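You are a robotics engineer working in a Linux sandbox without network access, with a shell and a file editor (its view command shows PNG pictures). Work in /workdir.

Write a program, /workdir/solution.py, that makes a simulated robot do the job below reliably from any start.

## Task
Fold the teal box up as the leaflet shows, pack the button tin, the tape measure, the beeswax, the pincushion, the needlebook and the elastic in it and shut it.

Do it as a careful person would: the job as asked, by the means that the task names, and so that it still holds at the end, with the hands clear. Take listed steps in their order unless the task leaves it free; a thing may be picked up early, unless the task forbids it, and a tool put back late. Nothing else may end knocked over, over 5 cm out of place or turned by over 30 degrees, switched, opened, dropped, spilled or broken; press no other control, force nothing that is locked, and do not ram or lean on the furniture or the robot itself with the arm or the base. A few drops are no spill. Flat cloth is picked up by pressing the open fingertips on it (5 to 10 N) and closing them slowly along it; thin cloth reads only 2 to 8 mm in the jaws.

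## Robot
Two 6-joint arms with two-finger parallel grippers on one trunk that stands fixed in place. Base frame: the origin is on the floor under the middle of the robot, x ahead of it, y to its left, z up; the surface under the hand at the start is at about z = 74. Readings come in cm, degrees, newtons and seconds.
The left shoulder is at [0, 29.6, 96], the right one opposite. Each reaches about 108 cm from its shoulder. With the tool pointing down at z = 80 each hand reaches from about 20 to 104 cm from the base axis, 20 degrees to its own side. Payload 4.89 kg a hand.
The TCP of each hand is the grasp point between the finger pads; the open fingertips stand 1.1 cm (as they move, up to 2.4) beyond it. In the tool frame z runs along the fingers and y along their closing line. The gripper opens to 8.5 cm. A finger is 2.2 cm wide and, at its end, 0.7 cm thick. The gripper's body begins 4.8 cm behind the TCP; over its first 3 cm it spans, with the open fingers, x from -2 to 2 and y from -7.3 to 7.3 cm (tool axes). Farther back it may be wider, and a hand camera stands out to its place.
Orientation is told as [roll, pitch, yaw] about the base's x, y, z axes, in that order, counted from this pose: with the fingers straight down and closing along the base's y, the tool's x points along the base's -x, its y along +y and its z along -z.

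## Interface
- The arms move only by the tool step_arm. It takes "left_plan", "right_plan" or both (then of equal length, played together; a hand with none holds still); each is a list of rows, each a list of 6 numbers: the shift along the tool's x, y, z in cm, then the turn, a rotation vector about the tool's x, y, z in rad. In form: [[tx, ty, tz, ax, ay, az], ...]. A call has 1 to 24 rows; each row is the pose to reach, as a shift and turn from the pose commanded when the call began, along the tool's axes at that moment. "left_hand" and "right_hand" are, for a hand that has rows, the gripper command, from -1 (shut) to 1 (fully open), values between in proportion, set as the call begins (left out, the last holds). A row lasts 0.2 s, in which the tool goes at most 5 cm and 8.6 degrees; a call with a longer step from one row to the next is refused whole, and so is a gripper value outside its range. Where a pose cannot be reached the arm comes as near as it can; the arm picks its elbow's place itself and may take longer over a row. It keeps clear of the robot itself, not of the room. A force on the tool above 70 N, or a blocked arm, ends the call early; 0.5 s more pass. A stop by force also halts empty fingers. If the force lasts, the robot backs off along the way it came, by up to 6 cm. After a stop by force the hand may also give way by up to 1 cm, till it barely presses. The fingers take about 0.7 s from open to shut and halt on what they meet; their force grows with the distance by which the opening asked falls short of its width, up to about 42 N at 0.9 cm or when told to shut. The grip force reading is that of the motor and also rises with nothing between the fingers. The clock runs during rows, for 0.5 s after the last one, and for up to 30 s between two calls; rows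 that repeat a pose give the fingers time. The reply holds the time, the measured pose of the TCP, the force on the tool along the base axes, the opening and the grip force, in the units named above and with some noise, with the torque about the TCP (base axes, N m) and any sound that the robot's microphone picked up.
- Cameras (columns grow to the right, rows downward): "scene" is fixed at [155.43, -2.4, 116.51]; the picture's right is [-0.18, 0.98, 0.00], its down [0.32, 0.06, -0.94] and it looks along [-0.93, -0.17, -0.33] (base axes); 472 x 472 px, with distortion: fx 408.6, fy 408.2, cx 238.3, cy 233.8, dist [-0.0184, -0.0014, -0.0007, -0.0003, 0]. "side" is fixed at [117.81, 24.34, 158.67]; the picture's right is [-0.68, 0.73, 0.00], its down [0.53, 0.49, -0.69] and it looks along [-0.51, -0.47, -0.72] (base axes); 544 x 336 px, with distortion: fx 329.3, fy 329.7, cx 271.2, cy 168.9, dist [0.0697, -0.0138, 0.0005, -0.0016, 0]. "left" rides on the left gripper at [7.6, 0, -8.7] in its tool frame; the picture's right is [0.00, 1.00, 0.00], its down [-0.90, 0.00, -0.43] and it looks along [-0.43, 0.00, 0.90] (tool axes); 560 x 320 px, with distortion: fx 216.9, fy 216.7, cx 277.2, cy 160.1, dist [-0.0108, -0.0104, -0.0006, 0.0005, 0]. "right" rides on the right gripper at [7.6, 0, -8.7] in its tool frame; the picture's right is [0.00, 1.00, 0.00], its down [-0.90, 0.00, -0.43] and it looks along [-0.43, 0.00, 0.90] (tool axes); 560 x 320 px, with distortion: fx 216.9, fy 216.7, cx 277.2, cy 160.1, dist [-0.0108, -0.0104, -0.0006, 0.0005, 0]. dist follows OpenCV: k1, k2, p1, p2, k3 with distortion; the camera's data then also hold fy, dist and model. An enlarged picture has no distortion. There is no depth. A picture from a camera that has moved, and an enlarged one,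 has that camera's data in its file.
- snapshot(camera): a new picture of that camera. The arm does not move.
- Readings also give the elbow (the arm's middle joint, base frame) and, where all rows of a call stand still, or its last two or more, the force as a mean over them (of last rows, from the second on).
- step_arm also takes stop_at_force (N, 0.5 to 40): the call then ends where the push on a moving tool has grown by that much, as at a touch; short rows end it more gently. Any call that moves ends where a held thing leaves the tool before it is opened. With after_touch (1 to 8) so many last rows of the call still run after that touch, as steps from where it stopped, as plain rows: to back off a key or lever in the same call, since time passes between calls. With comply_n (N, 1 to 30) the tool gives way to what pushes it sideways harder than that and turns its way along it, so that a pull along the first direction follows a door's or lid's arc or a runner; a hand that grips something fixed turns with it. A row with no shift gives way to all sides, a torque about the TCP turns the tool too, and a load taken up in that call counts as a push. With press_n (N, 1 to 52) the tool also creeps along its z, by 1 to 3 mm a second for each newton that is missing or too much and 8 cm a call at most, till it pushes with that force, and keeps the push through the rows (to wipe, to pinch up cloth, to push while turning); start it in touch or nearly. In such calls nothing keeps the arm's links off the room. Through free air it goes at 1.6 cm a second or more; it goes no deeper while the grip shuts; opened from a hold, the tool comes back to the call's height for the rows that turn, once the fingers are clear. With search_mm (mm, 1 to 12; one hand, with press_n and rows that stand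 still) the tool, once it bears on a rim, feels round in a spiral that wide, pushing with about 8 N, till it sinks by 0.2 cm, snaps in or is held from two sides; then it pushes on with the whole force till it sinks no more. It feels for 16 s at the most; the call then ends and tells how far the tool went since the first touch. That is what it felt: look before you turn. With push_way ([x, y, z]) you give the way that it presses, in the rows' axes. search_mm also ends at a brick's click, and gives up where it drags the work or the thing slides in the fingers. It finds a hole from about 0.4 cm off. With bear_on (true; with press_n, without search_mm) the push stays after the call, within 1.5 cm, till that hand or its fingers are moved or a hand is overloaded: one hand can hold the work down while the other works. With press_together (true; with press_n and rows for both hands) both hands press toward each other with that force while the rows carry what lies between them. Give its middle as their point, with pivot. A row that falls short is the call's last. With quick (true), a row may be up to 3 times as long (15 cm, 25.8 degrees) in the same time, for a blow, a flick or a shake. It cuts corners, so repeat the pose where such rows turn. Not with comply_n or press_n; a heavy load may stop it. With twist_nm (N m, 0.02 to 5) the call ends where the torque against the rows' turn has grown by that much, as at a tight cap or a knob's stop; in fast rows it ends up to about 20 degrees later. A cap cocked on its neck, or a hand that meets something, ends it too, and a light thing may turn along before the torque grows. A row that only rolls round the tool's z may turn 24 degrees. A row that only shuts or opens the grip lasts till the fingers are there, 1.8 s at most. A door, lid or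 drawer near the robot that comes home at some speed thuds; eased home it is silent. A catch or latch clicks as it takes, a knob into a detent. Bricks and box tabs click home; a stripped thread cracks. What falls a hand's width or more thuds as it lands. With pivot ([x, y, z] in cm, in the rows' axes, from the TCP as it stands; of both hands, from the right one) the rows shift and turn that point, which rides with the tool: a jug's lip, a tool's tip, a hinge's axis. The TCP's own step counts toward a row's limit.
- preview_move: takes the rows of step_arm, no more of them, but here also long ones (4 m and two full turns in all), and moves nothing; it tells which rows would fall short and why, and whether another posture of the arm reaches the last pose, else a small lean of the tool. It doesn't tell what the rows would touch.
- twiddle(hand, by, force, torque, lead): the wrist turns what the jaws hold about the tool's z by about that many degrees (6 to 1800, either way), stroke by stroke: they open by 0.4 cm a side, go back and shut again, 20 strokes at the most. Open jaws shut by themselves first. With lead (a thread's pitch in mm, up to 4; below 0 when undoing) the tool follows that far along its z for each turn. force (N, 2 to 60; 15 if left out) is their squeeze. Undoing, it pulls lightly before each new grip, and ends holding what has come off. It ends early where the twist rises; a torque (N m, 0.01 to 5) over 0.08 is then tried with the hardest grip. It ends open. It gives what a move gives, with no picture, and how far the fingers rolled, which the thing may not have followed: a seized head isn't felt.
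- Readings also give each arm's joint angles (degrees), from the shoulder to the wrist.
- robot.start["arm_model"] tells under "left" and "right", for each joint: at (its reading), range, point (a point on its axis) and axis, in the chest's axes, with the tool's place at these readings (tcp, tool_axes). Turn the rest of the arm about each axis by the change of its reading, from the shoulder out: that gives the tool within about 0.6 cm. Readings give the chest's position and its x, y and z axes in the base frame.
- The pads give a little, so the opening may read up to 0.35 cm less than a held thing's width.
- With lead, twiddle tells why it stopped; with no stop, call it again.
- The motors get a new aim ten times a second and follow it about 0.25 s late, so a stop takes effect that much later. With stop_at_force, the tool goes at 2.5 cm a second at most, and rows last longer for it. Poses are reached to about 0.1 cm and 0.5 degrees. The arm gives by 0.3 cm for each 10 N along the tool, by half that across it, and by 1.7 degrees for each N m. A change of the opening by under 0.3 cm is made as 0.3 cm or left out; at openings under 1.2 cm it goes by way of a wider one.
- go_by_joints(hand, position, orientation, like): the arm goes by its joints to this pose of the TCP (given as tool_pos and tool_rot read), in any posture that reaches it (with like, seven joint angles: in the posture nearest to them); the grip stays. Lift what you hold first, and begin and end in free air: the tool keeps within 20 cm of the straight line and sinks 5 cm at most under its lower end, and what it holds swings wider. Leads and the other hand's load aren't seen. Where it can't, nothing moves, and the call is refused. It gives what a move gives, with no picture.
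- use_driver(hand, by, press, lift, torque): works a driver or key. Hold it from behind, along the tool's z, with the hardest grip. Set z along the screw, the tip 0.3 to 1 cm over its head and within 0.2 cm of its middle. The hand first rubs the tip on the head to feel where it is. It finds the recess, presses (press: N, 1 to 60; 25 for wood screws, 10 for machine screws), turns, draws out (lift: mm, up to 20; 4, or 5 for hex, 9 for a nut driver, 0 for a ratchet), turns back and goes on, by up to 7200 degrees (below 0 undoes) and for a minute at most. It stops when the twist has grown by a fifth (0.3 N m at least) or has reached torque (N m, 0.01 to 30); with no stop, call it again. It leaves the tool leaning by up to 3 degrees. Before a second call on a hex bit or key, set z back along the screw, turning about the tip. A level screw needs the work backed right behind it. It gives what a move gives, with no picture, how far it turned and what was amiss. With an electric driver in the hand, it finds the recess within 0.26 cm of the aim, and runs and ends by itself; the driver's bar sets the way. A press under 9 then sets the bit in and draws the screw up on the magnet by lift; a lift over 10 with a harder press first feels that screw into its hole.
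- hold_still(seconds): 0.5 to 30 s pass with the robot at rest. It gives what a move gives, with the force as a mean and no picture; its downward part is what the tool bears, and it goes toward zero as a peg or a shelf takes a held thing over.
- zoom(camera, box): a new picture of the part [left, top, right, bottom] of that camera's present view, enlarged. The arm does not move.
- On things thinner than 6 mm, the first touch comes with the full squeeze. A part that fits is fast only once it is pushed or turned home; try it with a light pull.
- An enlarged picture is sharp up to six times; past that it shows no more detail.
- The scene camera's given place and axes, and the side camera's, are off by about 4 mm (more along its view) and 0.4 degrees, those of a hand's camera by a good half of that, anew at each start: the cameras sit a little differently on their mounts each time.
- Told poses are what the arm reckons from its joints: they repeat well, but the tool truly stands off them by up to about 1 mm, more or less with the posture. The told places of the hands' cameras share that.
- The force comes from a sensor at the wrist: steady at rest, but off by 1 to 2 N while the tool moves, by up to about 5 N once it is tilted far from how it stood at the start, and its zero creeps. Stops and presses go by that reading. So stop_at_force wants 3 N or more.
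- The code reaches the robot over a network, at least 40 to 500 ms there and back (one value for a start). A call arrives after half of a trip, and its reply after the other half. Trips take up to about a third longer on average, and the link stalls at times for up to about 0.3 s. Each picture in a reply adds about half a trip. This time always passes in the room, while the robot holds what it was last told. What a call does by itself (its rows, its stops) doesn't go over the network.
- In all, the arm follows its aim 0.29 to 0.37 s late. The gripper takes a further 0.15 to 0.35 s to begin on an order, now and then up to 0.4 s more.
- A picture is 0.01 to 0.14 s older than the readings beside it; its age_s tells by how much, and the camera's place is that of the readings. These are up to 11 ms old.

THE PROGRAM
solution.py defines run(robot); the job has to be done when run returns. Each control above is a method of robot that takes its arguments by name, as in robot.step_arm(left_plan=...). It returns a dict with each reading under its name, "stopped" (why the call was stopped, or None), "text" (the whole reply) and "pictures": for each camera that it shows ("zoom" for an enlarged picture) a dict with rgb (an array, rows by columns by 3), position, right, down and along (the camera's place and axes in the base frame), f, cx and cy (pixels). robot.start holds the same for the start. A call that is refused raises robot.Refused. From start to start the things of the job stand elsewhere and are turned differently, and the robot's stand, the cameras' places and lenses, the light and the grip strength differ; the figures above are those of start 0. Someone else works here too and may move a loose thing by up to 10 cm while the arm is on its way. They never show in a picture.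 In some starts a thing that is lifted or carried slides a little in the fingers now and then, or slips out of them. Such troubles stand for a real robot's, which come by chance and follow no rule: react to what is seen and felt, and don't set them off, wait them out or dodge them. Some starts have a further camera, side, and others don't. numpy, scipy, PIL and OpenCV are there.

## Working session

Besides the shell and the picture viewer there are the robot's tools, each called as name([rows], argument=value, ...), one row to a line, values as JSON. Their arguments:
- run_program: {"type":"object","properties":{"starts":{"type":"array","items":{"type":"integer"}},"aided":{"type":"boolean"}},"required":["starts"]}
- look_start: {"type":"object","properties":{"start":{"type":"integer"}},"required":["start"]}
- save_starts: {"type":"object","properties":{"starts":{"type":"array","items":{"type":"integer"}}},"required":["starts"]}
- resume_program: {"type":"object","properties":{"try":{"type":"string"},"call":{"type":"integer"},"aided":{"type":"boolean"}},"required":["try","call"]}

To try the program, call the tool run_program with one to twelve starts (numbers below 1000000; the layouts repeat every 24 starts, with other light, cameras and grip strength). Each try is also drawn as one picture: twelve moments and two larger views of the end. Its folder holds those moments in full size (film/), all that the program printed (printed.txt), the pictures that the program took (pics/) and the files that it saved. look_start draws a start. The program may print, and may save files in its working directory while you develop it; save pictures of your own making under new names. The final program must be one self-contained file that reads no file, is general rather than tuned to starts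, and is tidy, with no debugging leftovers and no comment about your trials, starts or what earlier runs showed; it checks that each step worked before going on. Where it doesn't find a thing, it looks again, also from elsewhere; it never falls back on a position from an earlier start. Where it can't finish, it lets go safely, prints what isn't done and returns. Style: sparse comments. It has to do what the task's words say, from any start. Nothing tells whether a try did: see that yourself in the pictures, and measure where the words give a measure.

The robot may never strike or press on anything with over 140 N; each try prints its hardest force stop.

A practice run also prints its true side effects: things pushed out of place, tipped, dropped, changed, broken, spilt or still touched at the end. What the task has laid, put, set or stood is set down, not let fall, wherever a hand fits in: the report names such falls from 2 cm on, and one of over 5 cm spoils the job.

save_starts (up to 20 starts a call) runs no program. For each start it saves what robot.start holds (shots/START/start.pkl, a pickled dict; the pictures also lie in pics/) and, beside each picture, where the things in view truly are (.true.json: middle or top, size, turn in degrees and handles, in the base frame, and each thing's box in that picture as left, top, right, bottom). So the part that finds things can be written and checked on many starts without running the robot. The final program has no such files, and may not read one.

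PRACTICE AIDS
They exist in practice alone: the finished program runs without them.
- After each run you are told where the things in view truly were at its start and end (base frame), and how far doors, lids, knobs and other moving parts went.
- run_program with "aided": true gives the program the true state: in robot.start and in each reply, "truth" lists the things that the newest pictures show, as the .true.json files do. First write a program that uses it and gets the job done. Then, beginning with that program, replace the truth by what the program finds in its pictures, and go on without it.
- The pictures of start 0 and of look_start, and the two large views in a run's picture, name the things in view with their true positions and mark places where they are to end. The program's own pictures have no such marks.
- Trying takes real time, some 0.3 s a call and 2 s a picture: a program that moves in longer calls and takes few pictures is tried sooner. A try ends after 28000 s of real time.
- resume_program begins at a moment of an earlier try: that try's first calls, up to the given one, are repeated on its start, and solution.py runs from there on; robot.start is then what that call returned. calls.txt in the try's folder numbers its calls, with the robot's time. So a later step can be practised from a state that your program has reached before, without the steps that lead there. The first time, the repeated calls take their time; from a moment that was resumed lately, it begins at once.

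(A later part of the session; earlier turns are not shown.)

View /workdir/dev/l1.png

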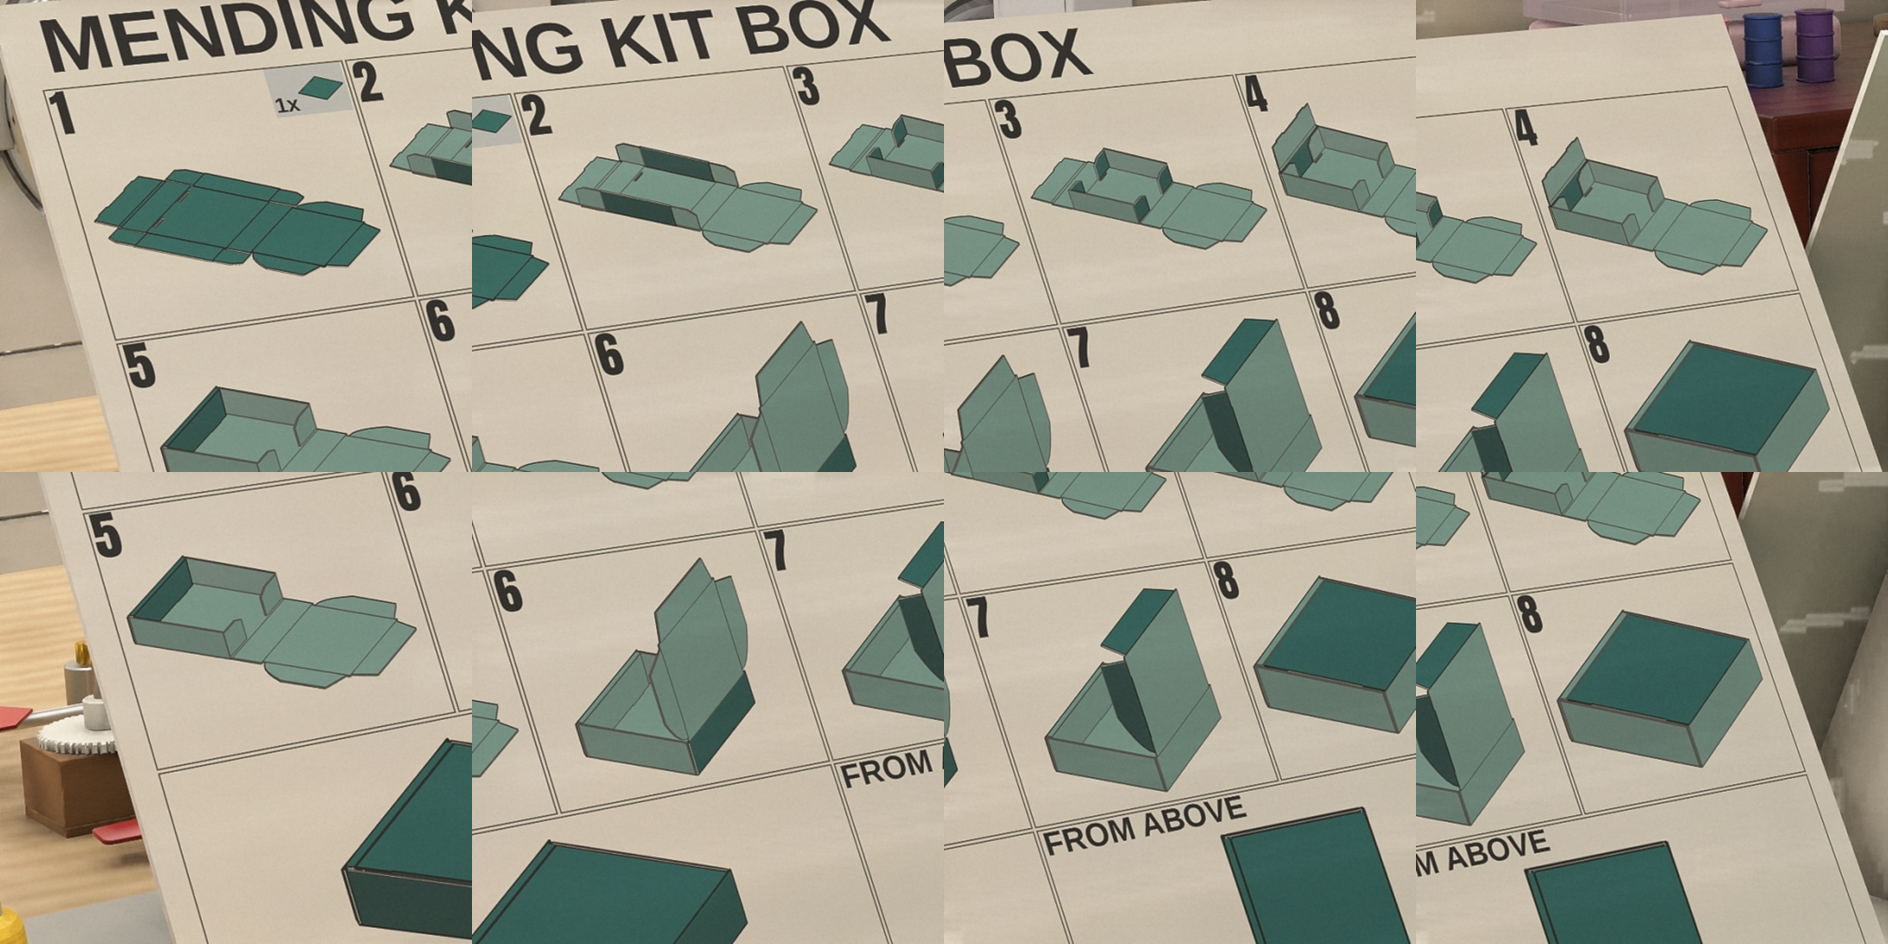

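View /workdir/runs/005_start14/film.png

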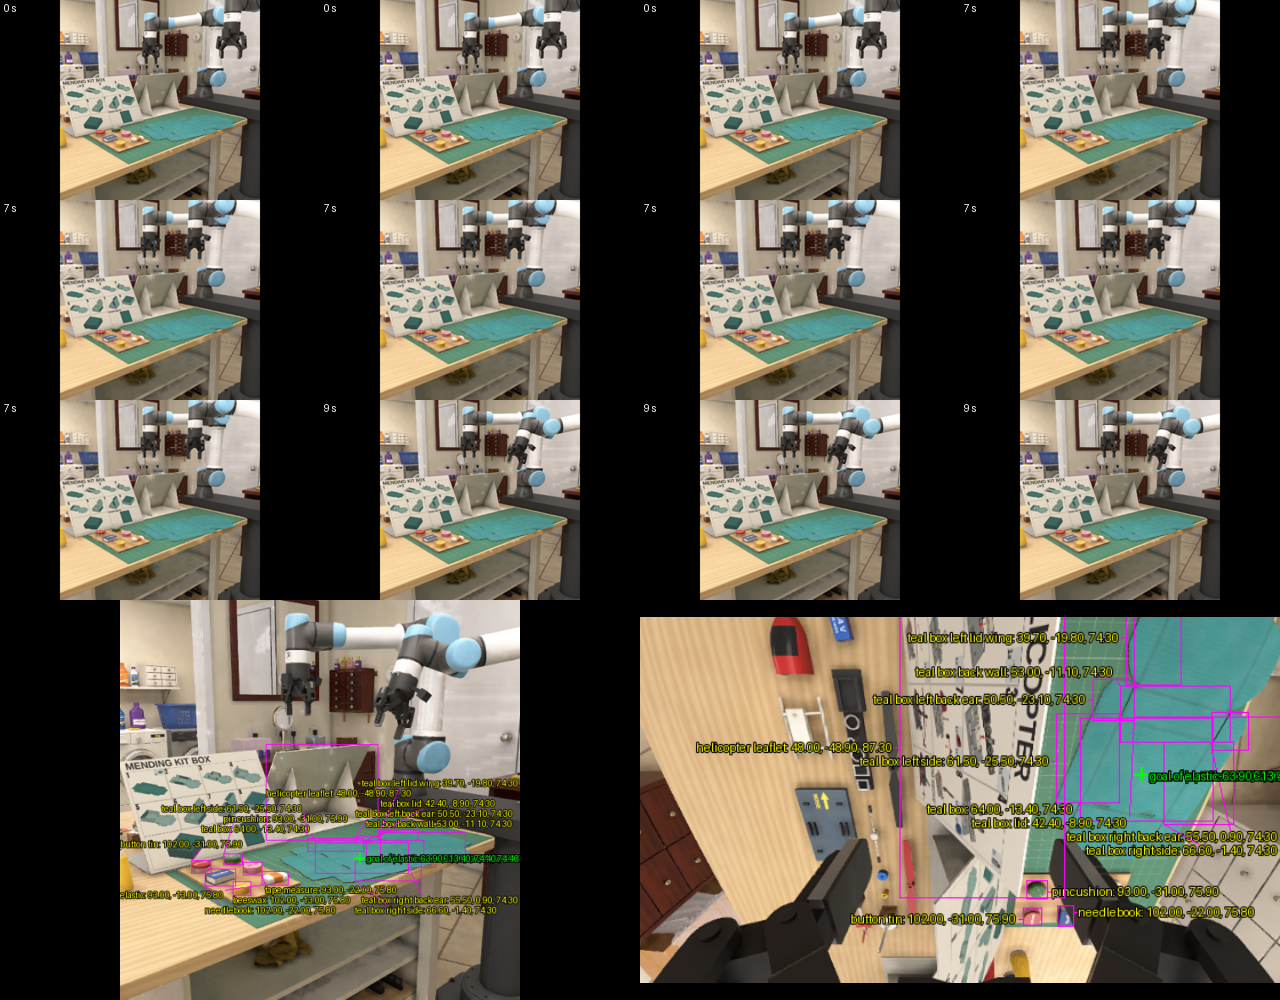

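```bash
cd /workdir; cat > dev/tl.py <<'E'
import json,numpy as np,cv2,glob,pickle
def load(f):
    c=json.load(open(f[:-4]+'.json')); c['rgb']=cv2.imread(f)[:,:,::-1].copy(); return c
def project(c,P):
    P=np.asarray(P,float); d=P-np.array(c['position'])
    z=d@np.array(c['along']); x=d@np.array(c['right'])/z; y=d@np.array(c['down'])/z
    if c.get('dist') is not None:
        k1,k2,p1,p2,k3=c['dist']; r2=x*x+y*y; g=1+k1*r2+k2*r2*r2+k3*r2**3
        x,y=x*g+2*p1*x*y+p2*(r2+2*x*x),y*g+p1*(r2+2*y*y)+2*p2*x*y
    return np.stack([c['f']*x+c['cx'],c.get('fy',c['f'])*y+c['cy']],-1)
def ortho(c,ctr,yaw,xr,yr,z,s):
    X,Y=np.meshgrid(np.arange(xr[0],xr[1],1/s),np.arange(yr[1],yr[0],-1/s))
    a=np.radians(yaw)
    P=np.stack([ctr[0]+X*np.cos(a)-Y*np.sin(a),ctr[1]+X*np.sin(a)+Y*np.cos(a),X*0+z],-1)
    uv=project(c,P).astype(np.float32)
    return cv2.remap(c['rgb'],uv[...,0],uv[...,1],cv2.INTER_CUBIC)
def mont(ims,n,out,w=None):
    ims=[i if w is None else cv2.resize(i,(w,int(i.shape[0]*w/i.shape[1])),interpolation=cv2.INTER_AREA) for i in ims]
    H=max(i.shape[0] for i in ims); W=max(i.shape[1] for i in ims)
    M=np.zeros((H*((len(ims)+n-1)//n),W*n,3),np.uint8)
    for k,i in enumerate(ims): M[k//n*H:k//n*H+i.shape[0],k%n*W:k%n*W+i.shape[1]]=i
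    cv2.imwrite(out,M)
E
cat > solution.py <<'E'
import numpy as np, cv2
from scipy.spatial.transform import Rotation as Rot
R0=np.diag([-1.,1,-1])
def rot(rpy): return Rot.from_euler('xyz',rpy,degrees=True).as_matrix()@R0
def run(robot):
    st=[robot.start]
    def go(h,p,rpy,**k):
        r=st[0]; p0=np.array(r[h+'_tool_pos']); Ra=rot(r[h+'_tool_rot'])
        d=Ra.T@(np.array(p)-p0); w=Rot.from_matrix(Ra.T@rot(rpy)).as_rotvec()
        n=int(max(np.linalg.norm(d)/4,np.linalg.norm(w)/0.13))+1
        rows=[list(np.r_[d,w]*(i+1)/n) for i in range(n)]
        st[0]=robot.step_arm(**{h+'_plan':rows},**k)
    def z(cam,box):
        r=robot.zoom(camera=cam,box=box)
    go('right',[55,-55,114],[0,0,0])
    for x in [35,50,65,80]:
        y=-13.4-(x-64)*0.21
        go('left',[x-3,y,100],[0,25.4,0])
        z('left',[130,0,430,170])
    # gripper views
    go('left',[75,0,95],[0,0,-45])
    def zz(cam,s):
        r=st[0]; c=robot.start['pictures'][cam]; d=np.array(r['left_tool_pos'])+[0,0,7]-c['position']
        u=c['cx']+c['f']*(d@c['right'])/(d@c['along']); v=c['cy']+c['f']*(d@c['down'])/(d@c['along'])
        z(cam,[int(u-s),int(v-s),int(u+s),int(v+s)])
    zz('scene',70)
    go('left',[75,0,95],[0,0,45]); zz('scene',70)
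    go('left',[75,0,95],[0,0,45],left_hand=-1); go('left',[75,0,95],[0,0,45],left_hand=-1);zz('scene',70)
    robot.snapshot(camera='left')
    go('left',[75,0,95],[0,0,-45]); zz('scene',70)
    print(st[0]['text'])
E
```

```text
(no output)
```

run_program(starts=[14])

```text
start 14: the program ran to its end; ended at 20 s after 19 calls; force stops 0; side effects: none; picture: runs/006_start14/film.png
truly, at the start (base frame, cm): teal box middle [64.0, -13.4, 74.3], turned 78.0 degrees; button tin middle [102.0, -31.0, 75.9], turned -180.0 degrees; teal box inside top [63.9, -13.4, 74.4], turned 78.0 degrees; tape measure middle [93.0, -22.0, 75.8], turned -180.0 degrees; beeswax middle [102.0, -13.0, 75.8], turned -180.0 degrees; pincushion middle [93.0, -31.0, 75.9], turned -180.0 degrees; needlebook middle [102.0, -22.0, 75.8], turned -176.0 degrees; elastic middle [93.0, -13.0, 75.8], turned 177.0 degrees; helicopter leaflet middle [48.0, -48.9, 87.3], turned 0.0 degrees; lower rotor middle [62.5, -62.3, 74.7], turned 0.0 degrees; teal box right back ear middle [55.5, 0.9, 74.3], turned to 0.0 degrees (shut 90.0, open 0.0); helicopter frame middle [56.5, -68.5, 75.8], turned 0.0 degrees; teal box left side middle [61.5, -25.5, 74.3], turned to 0.0 degrees (shut 90.0, open 0.0); teal box right lid wing middle [44.4, 2.2, 74.3], turned to 0.0 degrees (shut 90.0, open 0.0); teal box right side middle [66.6, -1.4, 74.3], turned to 0.0 degrees (shut 90.0, open 0.0); teal box left back ear middle [50.5, -23.1, 74.3], turned to 0.0 degrees (shut 90.0, open 0.0)
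truly, at the end (base frame, cm): teal box middle [64.0, -13.4, 74.3], turned 78.0 degrees; button tin middle [102.0, -31.0, 75.9], turned -180.0 degrees; teal box inside top [63.9, -13.4, 74.4], turned 78.0 degrees; tape measure middle [93.0, -22.0, 75.8], turned -180.0 degrees; beeswax middle [102.0, -13.0, 75.8], turned -180.0 degrees; pincushion middle [93.0, -31.0, 75.9], turned -180.0 degrees; needlebook middle [102.0, -22.0, 75.8], turned -176.0 degrees; elastic middle [93.0, -13.0, 75.8], turned 177.0 degrees; teal box right front ear middle [77.6, -3.7, 74.3], turned to -0.0 degrees (shut 90.0, open 0.0); teal box right side middle [66.6, -1.4, 74.3], turned to 0.0 degrees (shut 90.0, open 0.0); teal box front wall middle [75.1, -15.7, 74.3], turned to -0.0 degrees (shut 90.0, open 0.0); teal box wall top middle [78.0, -16.3, 74.3], turned to -0.0 degrees (shut 90.0, open 0.0); teal box inner wall middle [80.9, -17.0, 74.3], turned to -0.0 degrees (shut 90.0, open 0.0); teal box right back ear middle [55.5, 0.9, 74.3], turned to 0.0 degrees (shut 90.0, open 0.0); teal box back wall middle [53.0, -11.1, 74.3], turned to -0.0 degrees (shut 90.0, open 0.0); helicopter leaflet middle [48.0, -48.9, 87.3], turned 0.0 degrees
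truly, parts that move: teal box right back ear turns from 90 (shut) to 0 (open) degrees: 0 at the start, 0 to 0 on the way, 0 at the end; teal box left side turns from 90 (shut) to 0 (open) degrees: 0 at the start, 0 to 0 on the way, 0 at the end; teal box right lid wing turns from 90 (shut) to 0 (open) degrees: 0 at the start, 0 to 0 on the way, 0 at the end; teal box right side turns from 90 (shut) to 0 (open) degrees: 0 at the start, 0 to 0 on the way, 0 at the end; teal box left back ear turns from 90 (shut) to 0 (open) degrees: 0 at the start, 0 to 0 on the way, 0 at the end; teal box back wall turns from 90 (shut) to 0 (open) degrees: -0 at the start, -0 to -0 on the way, -0 at the end; teal box lid flap turns from 90 (shut) to 0 (open) degrees: 0 at the start, 0 to 0 on the way, 0 at the end; teal box lid turns from 90 (shut) to 0 (open) degrees: -0 at the start, -0 to -0 on the way, -0 at the end
clock: 19.7
left_tool_pos: [74.97, 0.02, 95.03]
left_tool_rot: [0.0, -0.3, -45.3]
left_ft_force: [0.1, -0.4, 0.5]
left_ft_torque: [0.04, 0.01, 0.0]
left_grip_width: 0.0
left_gripper_force: 17.2
left_joint angles: [21.7, 46.4, 0.0, 52.6, 99.2, 89.9, -23.6]
left_elbow: [34.29, 30.0, 125.29]
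right_tool_pos: [54.98, -54.97, 113.98]
right_tool_rot: [0.0, 0.0, 0.0]
right_ft_force: [0.0, 0.5, 0.1]
right_ft_torque: [-0.05, -0.02, 0.01]
right_grip_width: 8.51
right_gripper_force: 0.1
right_joint angles: [-30.2, -0.4, 0.0, 90.9, 90.4, 90.0, -30.2]
right_elbow: [6.1, -41.18, 138.51]
left joints allow a turn about the tool's z of: [150.0, -190.0]
chest position: [0.01, -0.02, 95.99]
chest axes: [[1.0, 0.0, 0.0], [0.0, 1.0, 0.0], [0.0, 0.0, 1.0]]
```

```bash
cd /workdir; python3 -c "
import sys; sys.path.insert(0,'dev')
from tl import *
F=sorted(glob.glob('runs/006_start14/pics/*zoom.png')); print(F)
s=24
out=None
for f,x in zip(F[:4],[35,50,65,80]):
    c=load(f); o=ortho(c,[64,-13.4],-12,[-38,24],[-17,17],74.4,s)
    if out is None: out=o
    else:
        X=np.arange(-38,24,1/s); m=(X[None,:]>(x-64)-9.5)&(o.sum(2)>0); out[m]=o[m]
for x in range(-35,24,5):
    cv2.line(out,((x+38)*s,0),((x+38)*s,12),(255,255,0),1); cv2.putText(out,str(x),((x+38)*s,25),0,.5,(255,255,0))
for y in range(-15,16,5):
    cv2.line(out,(0,(17-y)*s),(12,(17-y)*s),(255,255,0),1); cv2.putText(out,str(y),(14,(17-y)*s),0,.5,(255,255,0))
cv2.imwrite('dev/a.png',out[:,:,::-1])
mont([cv2.imread(f) for f in F[4:]],4,'dev/b.png')
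"
```

```text
['runs/006_start14/pics/003_zoom.png', 'runs/006_start14/pics/006_zoom.png', 'runs/006_start14/pics/008_zoom.png', 'runs/006_start14/pics/010_zoom.png', 'runs/006_start14/pics/012_zoom.png', 'runs/006_start14/pics/015_zoom.png', 'runs/006_start14/pics/019_zoom.png', 'runs/006_start14/pics/022_zoom.png']
```

View /workdir/dev/a.png

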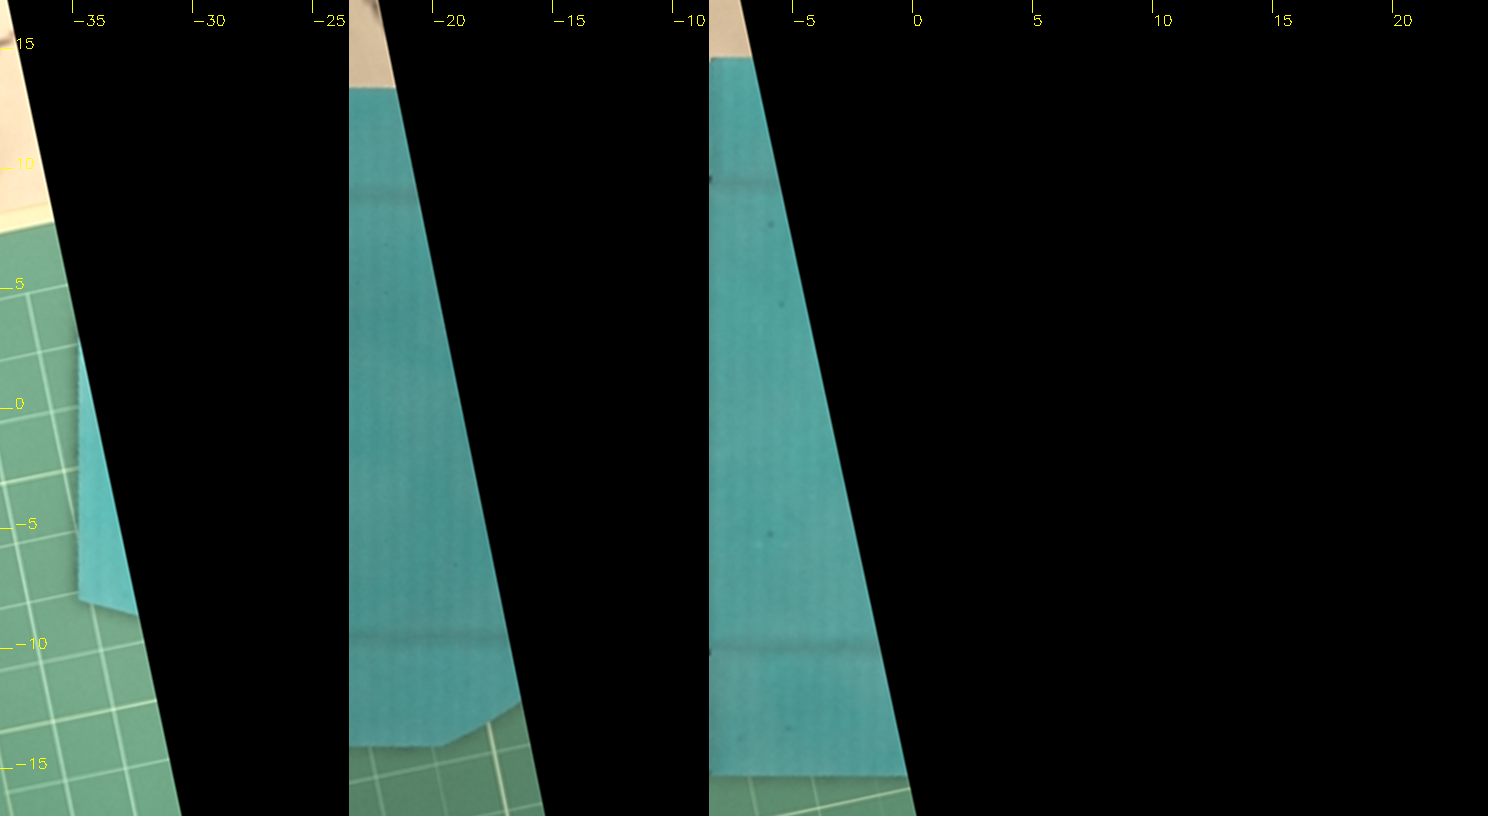

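View /workdir/dev/b.png

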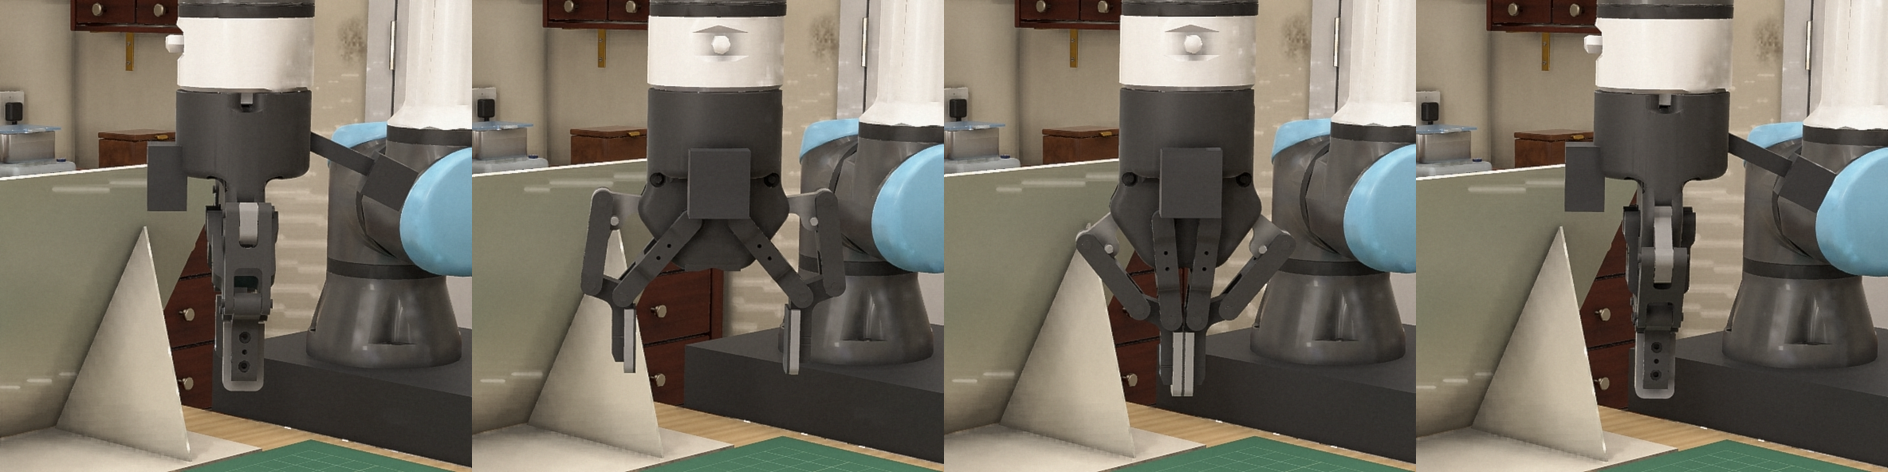

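```bash
cd /workdir; python3 -m pip list 2>/dev/null | head -60 | tr '\n' ';' | tr -s ' '; which gcc g++ cc
cat > dev/lib.py <<'E'
import numpy as np, cv2
from scipy.spatial.transform import Rotation as Rot
np.set_printoptions(precision=2,suppress=True,linewidth=200)
R0=np.diag([-1.,1,-1])
H=('left','right')
def rot(rpy): return Rot.from_euler('xyz',rpy,degrees=True).as_matrix()@R0
def Rz(a): return Rot.from_euler('z',a,degrees=True).as_matrix()
def Ry(a): return Rot.from_euler('y',a,degrees=True).as_matrix()
def Rx(a): return Rot.from_euler('x',a,degrees=True).as_matrix()
def project(c,P):
    P=np.asarray(P,float); d=P-np.array(c['position'])
    z=d@np.array(c['along']); x=d@np.array(c['right'])/z; y=d@np.array(c['down'])/z
    if c.get('dist') is not None:
        k1,k2,p1,p2,k3=c['dist']; r2=x*x+y*y; g=1+k1*r2+k2*r2*r2+k3*r2**3
        x,y=x*g+2*p1*x*y+p2*(r2+2*x*x),y*g+p1*(r2+2*y*y)+2*p2*x*y
    return np.stack([c['f']*x+c['cx'],c.get('fy',c['f'])*y+c['cy']],-1)
class Rig:
    def __init__(s,robot):
        s.robot=robot; s.r=robot.start; s.cmd={}; s.n=0; s.th={}; s.cams=dict(robot.start.get('pictures',{}))
        for h in H: s.sync(h)
        s.note(s.r)
    def note(s,r):
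        for t in r.get('truth') or []: s.th[t['name']]=t
    def pose(s,h): return np.array(s.r[h+'_tool_pos'],float),rot(s.r[h+'_tool_rot'])
    def sync(s,h): s.cmd[h]=s.pose(h)
    def F(s,h): return np.array(s.r[h+'_ft_force'])
    def rows(s,h,way,v,w):
        out=[]; p,R=s.cmd[h]
        for q,Q in way:
            q=p if q is None else np.asarray(q,float); Q=R if Q is None else Q
            rv=Rot.from_matrix(R.T@Q).as_rotvec()
            n=max(1,int(np.ceil(max(np.linalg.norm(q-p)/v,np.degrees(np.linalg.norm(rv))/w)-1e-6)))
            out+=[(p+(q-p)*(i+1)/n,R@Rot.from_rotvec(rv*(i+1)/n).as_matrix()) for i in range(n)]
            p,R=q,Q
        return out
    def move(s,left=None,right=None,v=4.,w=7.5,**k):
        P={h:s.rows(h,x,v,w) for h,x in zip(H,(left,right)) if x}
        N=max(len(x) for x in P.values())
        for h in P: P[h]+=[P[h][-1]]*(N-len(P[h]))
        for i in range(0,N,24):
            a={}
            for h in P:
                p,R=s.cmd[h]
                a[h+'_plan']=[[float(x) for x in np.r_[R.T@(q-p),Rot.from_matrix(R.T@Q).as_rotvec()]] for q,Q in P[h][i:i+24]]
            s.r=s.robot.step_arm(**a,**k); s.n+=1; s.note(s.r)
            for h in P: s.cmd[h]=P[h][i:i+24][-1]
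            bad=[h for h in P if np.linalg.norm(s.cmd[h][0]-s.pose(h)[0])>1.0]
            if s.r['stopped'] or 'press_n' in k or bad:
                print('  stop',s.n,s.r['stopped'],bad)
                for h in P: s.cmd[h]=(s.pose(h)[0],s.cmd[h][1] if not (s.r['stopped'] or bad) else s.pose(h)[1])
                if s.r['stopped'] or bad: break
        ex=[l for l in s.r['text'].split('\n') if not l.startswith(('clock','left_','right_','chest','left joints','right joints'))]
        if ex: print('  ',s.n,ex)
        return s.r['stopped']
    def go(s,h,*way,**k): return s.move(**{h:list(way)},**k)
    def grip(s,h,width,n=1):
        return s.move(**{h:[(None,None)]*n},**{h+'_hand':float(np.clip(width/4.25-1,-1,1))})
    def wait(s,t): s.r=s.robot.hold_still(seconds=t); s.n+=1; s.note(s.r)
    def snap(s,cam):
        r=s.robot.snapshot(camera=cam); s.n+=1; s.note(r); s.cams[cam]=r['pictures'][cam]; return r
    def zoom(s,cam,box,name=None):
        r=s.robot.zoom(camera=cam,box=[int(x) for x in box]); s.n+=1; s.note(r)
        if name: cv2.imwrite(name+'.png',r['pictures']['zoom']['rgb'][:,:,::-1])
        return r
    def view(s,cam,P,rad,name=None):
        if cam not in s.cams: s.snap(cam)
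        c=s.cams[cam]; u,v=project(c,P); h,w=c['rgb'].shape[:2]
        a=c['f']*rad/((np.array(P)-c['position'])@c['along']); b=a*w/h
        r=s.zoom(cam,[max(0,u-b),max(0,v-a),min(w,u+b),min(h,v+a)],name)
        print('  view',s.n,name,s.angles(r))
        return r
    def angles(s,r):
        return ' '.join('%s=%.0f'%(''.join(x[0].upper()+x[1:2] for x in t['name'].split()[2:]),t['now']) for t in r.get('truth') or [] if 'now' in t and 'teal' in t['name'])
    def box(s):
        b=s.th['teal box']; s.c=np.array(b['centre'])-[0,0,0.15]; s.c[2]=74.15; s.B=Rz(b['yaw']-90); return b['centre'],b['yaw'],b['tilt']
    def W(s,*p): return s.c+s.B@np.array(p,float)
    def st(s,h,tag=''):
        print(s.n,tag,h,'p',s.B.T@(s.pose(h)[0]-s.c),'F',s.B.T@s.F(h),'w',s.r[h+'_grip_width'],'t',s.r['clock'])
E
cat > dev/e1.py <<'E'
def run(robot):
    g=Rig(robot); print(g.box()); W=g.W; B=g.B
    D=B@R0
    g.go('right',([55,-55,114],R0))
    for x in [-28,-14,0,14]:
        g.go('left',(W(x+3.2,0,24),B@Ry(25.4)@R0))
        g.zoom('left',[140,80,420,240])
    # left holds the floor
    RL=B@Rx(-25)@R0
    g.go('left',(W(0,5,6),RL),left_hand=-1)
    g.go('left',(W(0,5,1.5),RL),v=0.5,stop_at_force=4); g.st('left','touch')
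    g.go('left',(None,None),(None,None),(None,None),press_n=12,bear_on=True); g.st('left','press')
    RR=B@Rz(0)@R0
    g.go('right',([55,-30,112],R0),(W(0,-17,15),RR),(W(0,-17,4),RR),right_hand=-1)
    g.go('right',(W(0,-17,1),RR),v=0.3,stop_at_force=3); g.st('right','touch')
    z=(g.pose('right')[0]-g.c)[2]+0.12
    g.go('right',(W(0,-17,z),RR)); g.st('right','off')
    g.go('right',(W(0,-14.5,z),RR),v=0.15,stop_at_force=4); g.st('right','edge'); g.st('left')
    g.wait(0.5); g.st('right','edge')
    y=(B.T@(g.pose('right')[0]-g.c))[1]
    g.view('scene',W(0,-5,4),16,'v0')
    L=5.35
    for a in [5,10,15,20,30,40,50]:
        g.go('right',(W(0,y+L*(1-np.cos(np.radians(a)))+0.1+a*0.004,z+L*np.sin(np.radians(a))),RR),v=0.3); g.st('right',a)
        if a in (10,30,50): g.view('scene',W(0,-5,4),16,'v%d'%a)
    g.go('right',(W(0,-19,z+4),RR),v=1)
    g.view('scene',W(0,-5,4),16,'vr')
    g.wait(5)
    g.view('side',W(0,-5,4),16,'vs')
    print(g.box())
E
cat dev/lib.py dev/e1.py > solution.py
```

```text
which: no gcc in (/usr/local/sbin:/usr/local/bin:/usr/sbin:/usr/bin:/sbin:/bin)
which: no g++ in (/usr/local/sbin:/usr/local/bin:/usr/sbin:/usr/bin:/sbin:/bin)
which: no cc in (/usr/local/sbin:/usr/local/bin:/usr/sbin:/usr/bin:/sbin:/bin)
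```

run_program(starts=[5], aided=true)

```text
start 5: the program ran to its end; ended at 47 s after 32 calls; force stops 0; side effects: mh leaflet was pushed out of place; kit box is still touched; picture: runs/007_start5/film.png
truly, at the start (base frame, cm): teal box middle [63.2, -16.9, 74.3], turned 102.0 degrees; button tin middle [102.0, -36.0, 75.9], turned -180.0 degrees; teal box inside top [63.1, -16.9, 74.4], turned 102.0 degrees; tape measure middle [93.0, -27.0, 75.8], turned -180.0 degrees; beeswax middle [102.0, -18.0, 75.8], turned -180.0 degrees; pincushion middle [93.0, -36.0, 75.9], turned -180.0 degrees; needlebook middle [102.0, -27.0, 75.8], turned -176.0 degrees; elastic middle [93.0, -18.0, 75.8], turned 177.0 degrees; helicopter leaflet middle [48.0, -53.9, 87.3], turned 0.0 degrees; teal box left back ear middle [54.8, -31.3, 74.3], turned to 0.0 degrees (shut 90.0, open 0.0); teal box left lid wing middle [43.6, -32.6, 74.3], turned to 0.0 degrees (shut 90.0, open 0.0); teal box left side middle [65.8, -28.9, 74.3], turned to 0.0 degrees (shut 90.0, open 0.0); teal box right side middle [60.7, -4.8, 74.3], turned to 0.0 degrees (shut 90.0, open 0.0); teal box back wall middle [52.2, -19.3, 74.3], turned to -0.0 degrees (shut 90.0, open 0.0); teal box lid middle [41.6, -21.5, 74.3], turned to 0.0 degrees (shut 90.0, open 0.0); teal box right back ear middle [49.6, -7.2, 74.3], turned to 0.0 degrees (shut 90.0, open 0.0)
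truly, at the end (base frame, cm): teal box middle [63.4, -17.2, 74.3], turned 102.0 degrees; button tin middle [102.0, -36.0, 75.9], turned -180.0 degrees; teal box inside top [63.2, -17.3, 74.4], turned 102.0 degrees; tape measure middle [93.0, -27.0, 75.8], turned -180.0 degrees; beeswax middle [102.0, -18.0, 75.8], turned -180.0 degrees; pincushion middle [93.0, -36.0, 75.9], turned -180.0 degrees; needlebook middle [102.0, -27.0, 75.8], turned -176.0 degrees; elastic middle [93.0, -18.0, 75.8], turned 177.0 degrees; teal box right side middle [60.8, -5.2, 74.3], turned to 0.0 degrees (shut 90.0, open 0.0); teal box left side middle [66.0, -29.3, 74.3], turned to 0.0 degrees (shut 90.0, open 0.0); teal box front wall middle [74.5, -14.9, 74.3], turned to 0.0 degrees (shut 90.0, open 0.0); teal box back wall middle [52.3, -19.6, 74.3], turned to 0.0 degrees (shut 90.0, open 0.0); teal box right front ear middle [71.8, -2.9, 74.3], turned to 0.0 degrees (shut 90.0, open 0.0); teal box right back ear middle [49.8, -7.6, 74.3], turned to 0.0 degrees (shut 90.0, open 0.0); teal box left back ear middle [55.0, -31.6, 74.3], turned to 0.0 degrees (shut 90.0, open 0.0); teal box left front ear middle [77.0, -26.9, 74.3], turned to 0.0 degrees (shut 90.0, open 0.0)
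truly, parts that move: teal box left back ear turns from 90 (shut) to 0 (open) degrees: 0 at the start, 0 to 0 on the way, 0 at the end; teal box left lid wing turns from 90 (shut) to 0 (open) degrees: 0 at the start, 0 to 0 on the way, 0 at the end; teal box left side turns from 90 (shut) to 0 (open) degrees: 0 at the start, 0 to 0 on the way, 0 at the end; teal box right side turns from 90 (shut) to 0 (open) degrees: 0 at the start, 0 to 0 on the way, 0 at the end; teal box back wall turns from 90 (shut) to 0 (open) degrees: -0 at the start, -0 to -0 on the way, 0 at the end; teal box lid turns from 90 (shut) to 0 (open) degrees: 0 at the start, 0 to 0 on the way, 0 at the end; teal box right back ear turns from 90 (shut) to 0 (open) degrees: 0 at the start, 0 to 0 on the way, 0 at the end; teal box right front ear turns from 90 (shut) to 0 (open) degrees: -0 at the start, -0 to -0 on the way, 0 at the end
the tool got"]
14 touch right p [  0.11 -17.05   2.39] F [ 0.04 -0.31  0.5 ] w 0.0 t 23.7
   15 ['hardest press of base, trunk or arm so far: 68 N', 'stops so far: 1']
15 off right p [ -0.02 -16.99   2.55] F [-0.34 -0.13  0.1 ] w 0.0 t 24.6
  stop 16 stopped in row 10 (right hand): the force on the tool changed by as much as was asked; the commanded pose now lies on the row's line, as far along as the tool got ['right']
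   16 ['hardest press of base, trunk or arm so far: 68 N', 'stops so far: 1', "stopped in row 10 (right hand): the force on the tool changed by as much as was asked; the commanded pose now lies on the row's line, as far along as the tool got"]
16 edge right p [  0.01 -15.67   2.62] F [0.56 0.7  2.6 ] w 0.0 t 27.4
16  left p [0.22 4.61 2.5 ] F [-0.51  1.95 11.3 ] w 0.0 t 27.4
17 edge right p [  0.01 -15.7    2.61] F [0.44 0.62 2.4 ] w 0.0 t 28.5
  view 18 v0 LeSi=-0 RiSi=0 LeBaEa=0 LeFrEa=0 FrWa=0 BaWa=0 RiFrEa=0 RiBaEa=0
   19 ['hardest press of base, trunk or arm so far: 68 N', 'stops so far: 1']
19 5 right p [ -0.04 -15.73   2.9 ] F [ 0.04 -0.31 -0.5 ] w 0.0 t 30.0
   20 ['hardest press of base, trunk or arm so far: 68 N', 'stops so far: 1']
20 10 right p [ -0.03 -15.56   3.26] F [-0.3  -0.45 -0.3 ] w 0.0 t 31.2
  view 21 v10 LeSi=-0 RiSi=0 LeBaEa=0 LeFrEa=0 FrWa=0 BaWa=0 RiFrEa=0 RiBaEa=0
   22 ['hardest press of base, trunk or arm so far: 68 N', 'stops so far: 1']
22 15 right p [  0.01 -15.49   3.75] F [-0.55 -0.19 -0.2 ] w 0.0 t 32.6
   23 ['hardest press of base, trunk or arm so far: 68 N', 'stops so far: 1']
23 20 right p [  0.   -15.33   4.2 ] F [ 0.01 -0.41 -0.3 ] w 0.0 t 33.7
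   24 ['hardest press of base, trunk or arm so far: 68 N', 'stops so far: 1']
24 30 right p [  0.   -14.91   5.  ] F [-0.36 -0.74 -0.1 ] w 0.0 t 35.3
  view 25 v30 LeSi=-0 RiSi=0 LeBaEa=0 FrWa=0 LeFrEa=0 BaWa=0 RiFrEa=0 RiBaEa=0
   26 ['hardest press of base, trunk or arm so far: 68 N', 'stops so far: 1']
26 40 right p [ -0.01 -14.32   5.83] F [-0.79 -0.34 -0.6 ] w 0.0 t 37.1
   27 ['hardest press of base, trunk or arm so far: 68 N', 'stops so far: 1']
27 50 right p [ -0.   -13.62   6.51] F [-0.01 -0.51 -0.5 ] w 0.0 t 38.7
  view 28 v50 LeSi=0 RiSi=0 FrWa=0 BaWa=0 LeBaEa=0 LeFrEa=0 RiFrEa=0 RiBaEa=0
   29 ['hardest press of base, trunk or arm so far: 68 N', 'stops so far: 1']
  view 30 vr RiSi=0 LeSi=0 FrWa=0 BaWa=0 RiFrEa=0 RiBaEa=0 LeBaEa=0 LeFrEa=0
  view 32 vs RiSi=0 LeSi=0 FrWa=0 BaWa=0 RiFrEa=0 RiBaEa=0 LeBaEa=0 LeFrEa=0
([63.4, -17.2, 74.3], 102.0, 0)
```

```bash
cd /workdir; head -22 runs/007_start5/printed.txt | cut -c1-260; python3 -c "
import sys; sys.path.insert(0,'dev')
from tl import *
F=sorted(glob.glob('runs/007_start5/pics/*zoom.png'))
s=20
out=None
for f,x in zip(F[:4],[-28,-14,0,14]):
    c=load(f); o=ortho(c,[63.2,-16.9],12,[-38,24],[-17,17],74.45,s)
    if out is None: out=o
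    else:
        X=np.arange(-38,24,1/s); m=(X[None,:]>x-7)&(o.sum(2)>0); out[m]=o[m]
for x in range(-35,24,5):
    cv2.line(out,((x+38)*s,0),((x+38)*s,12),(255,255,0),1); cv2.putText(out,str(x),((x+38)*s,25),0,.5,(255,255,0))
for y in range(-15,16,5):
    cv2.line(out,(0,(17-y)*s),(12,(17-y)*s),(255,255,0),1); cv2.putText(out,str(y),(14,(17-y)*s),0,.5,(255,255,0))
cv2.imwrite('dev/a.png',out[:,:,::-1])
"
```

```text
([63.2, -16.9, 74.3], 102.0, 0)
  stop 6 None ['left']
   6 ['left hand out of reach, approached as far as the arm can: row 4 (row 4: joint 3 at its end (1 is at the shoulder); short by 3.6 cm and 0.0 degrees)']
  stop 8 None ['left']
   8 ['left hand out of reach, approached as far as the arm can: row 1 (row 1: joint 3 at its end (1 is at the shoulder); short by 3.3 cm and 0.0 degrees)']
  stop 11 stopped in row 9 (left hand): the force on the tool changed by as much as was asked; the commanded pose now lies on the row's line, as far along as the tool got ['left']
   11 ["stopped in row 9 (left hand): the force on the tool changed by as much as was asked; the commanded pose now lies on the row's line, as far along as the tool got"]
11 touch left p [0.14 4.98 2.6 ] F [-0.13 -1.1   1.5 ] w 0.0 t 13.8
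  stop 12 None []
12 press left p [0.18 4.79 2.49] F [-0.89  3.97 10.5 ] w 0.0 t 15.2
  stop 13 stopped in row 17 (right hand): the arm was blocked (forearm on something outside); the commanded pose is now the measured one ['right']
   13 ['the right forearm leant on something, up to 71 N', 'hardest press of base, trunk or arm so far: 68 N', 'stops so far: 1', 'stopped in row 17 (right hand): the arm was blocked (forearm on something outside); the commanded pose is now the measured one']
  stop 14 stopped in row 18 (right hand): the force on the tool changed by as much as was asked; the commanded pose now lies on the row's line, as far along as the tool got ['right']
   14 ['the right forearm leant on something, up to 44 N', 'hardest press of base, trunk or arm so far: 68 N', 'stops so far: 1', "stopped in row 18 (right hand): the force on the tool changed by as much as was asked; the commanded pose now lies on the row's l
14 touch right p [  0.11 -17.05   2.39] F [ 0.04 -0.31  0.5 ] w 0.0 t 23.7
   15 ['hardest press of base, trunk or arm so far: 68 N', 'stops so far: 1']
15 off right p [ -0.02 -16.99   2.55] F [-0.34 -0.13  0.1 ] w 0.0 t 24.6
  stop 16 stopped in row 10 (right hand): the force on the tool changed by as much as was asked; the commanded pose now lies on the row's line, as far along as the tool got ['right']
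   16 ['hardest press of base, trunk or arm so far: 68 N', 'stops so far: 1', "stopped in row 10 (right hand): the force on the tool changed by as much as was asked; the commanded pose now lies on the row's line, as far along as the tool got"]
16 edge right p [  0.01 -15.67   2.62] F [0.56 0.7  2.6 ] w 0.0 t 27.4
16  left p [0.22 4.61 2.5 ] F [-0.51  1.95 11.3 ] w 0.0 t 27.4
17 edge right p [  0.01 -15.7    2.61] F [0.44 0.62 2.4 ] w 0.0 t 28.5
```

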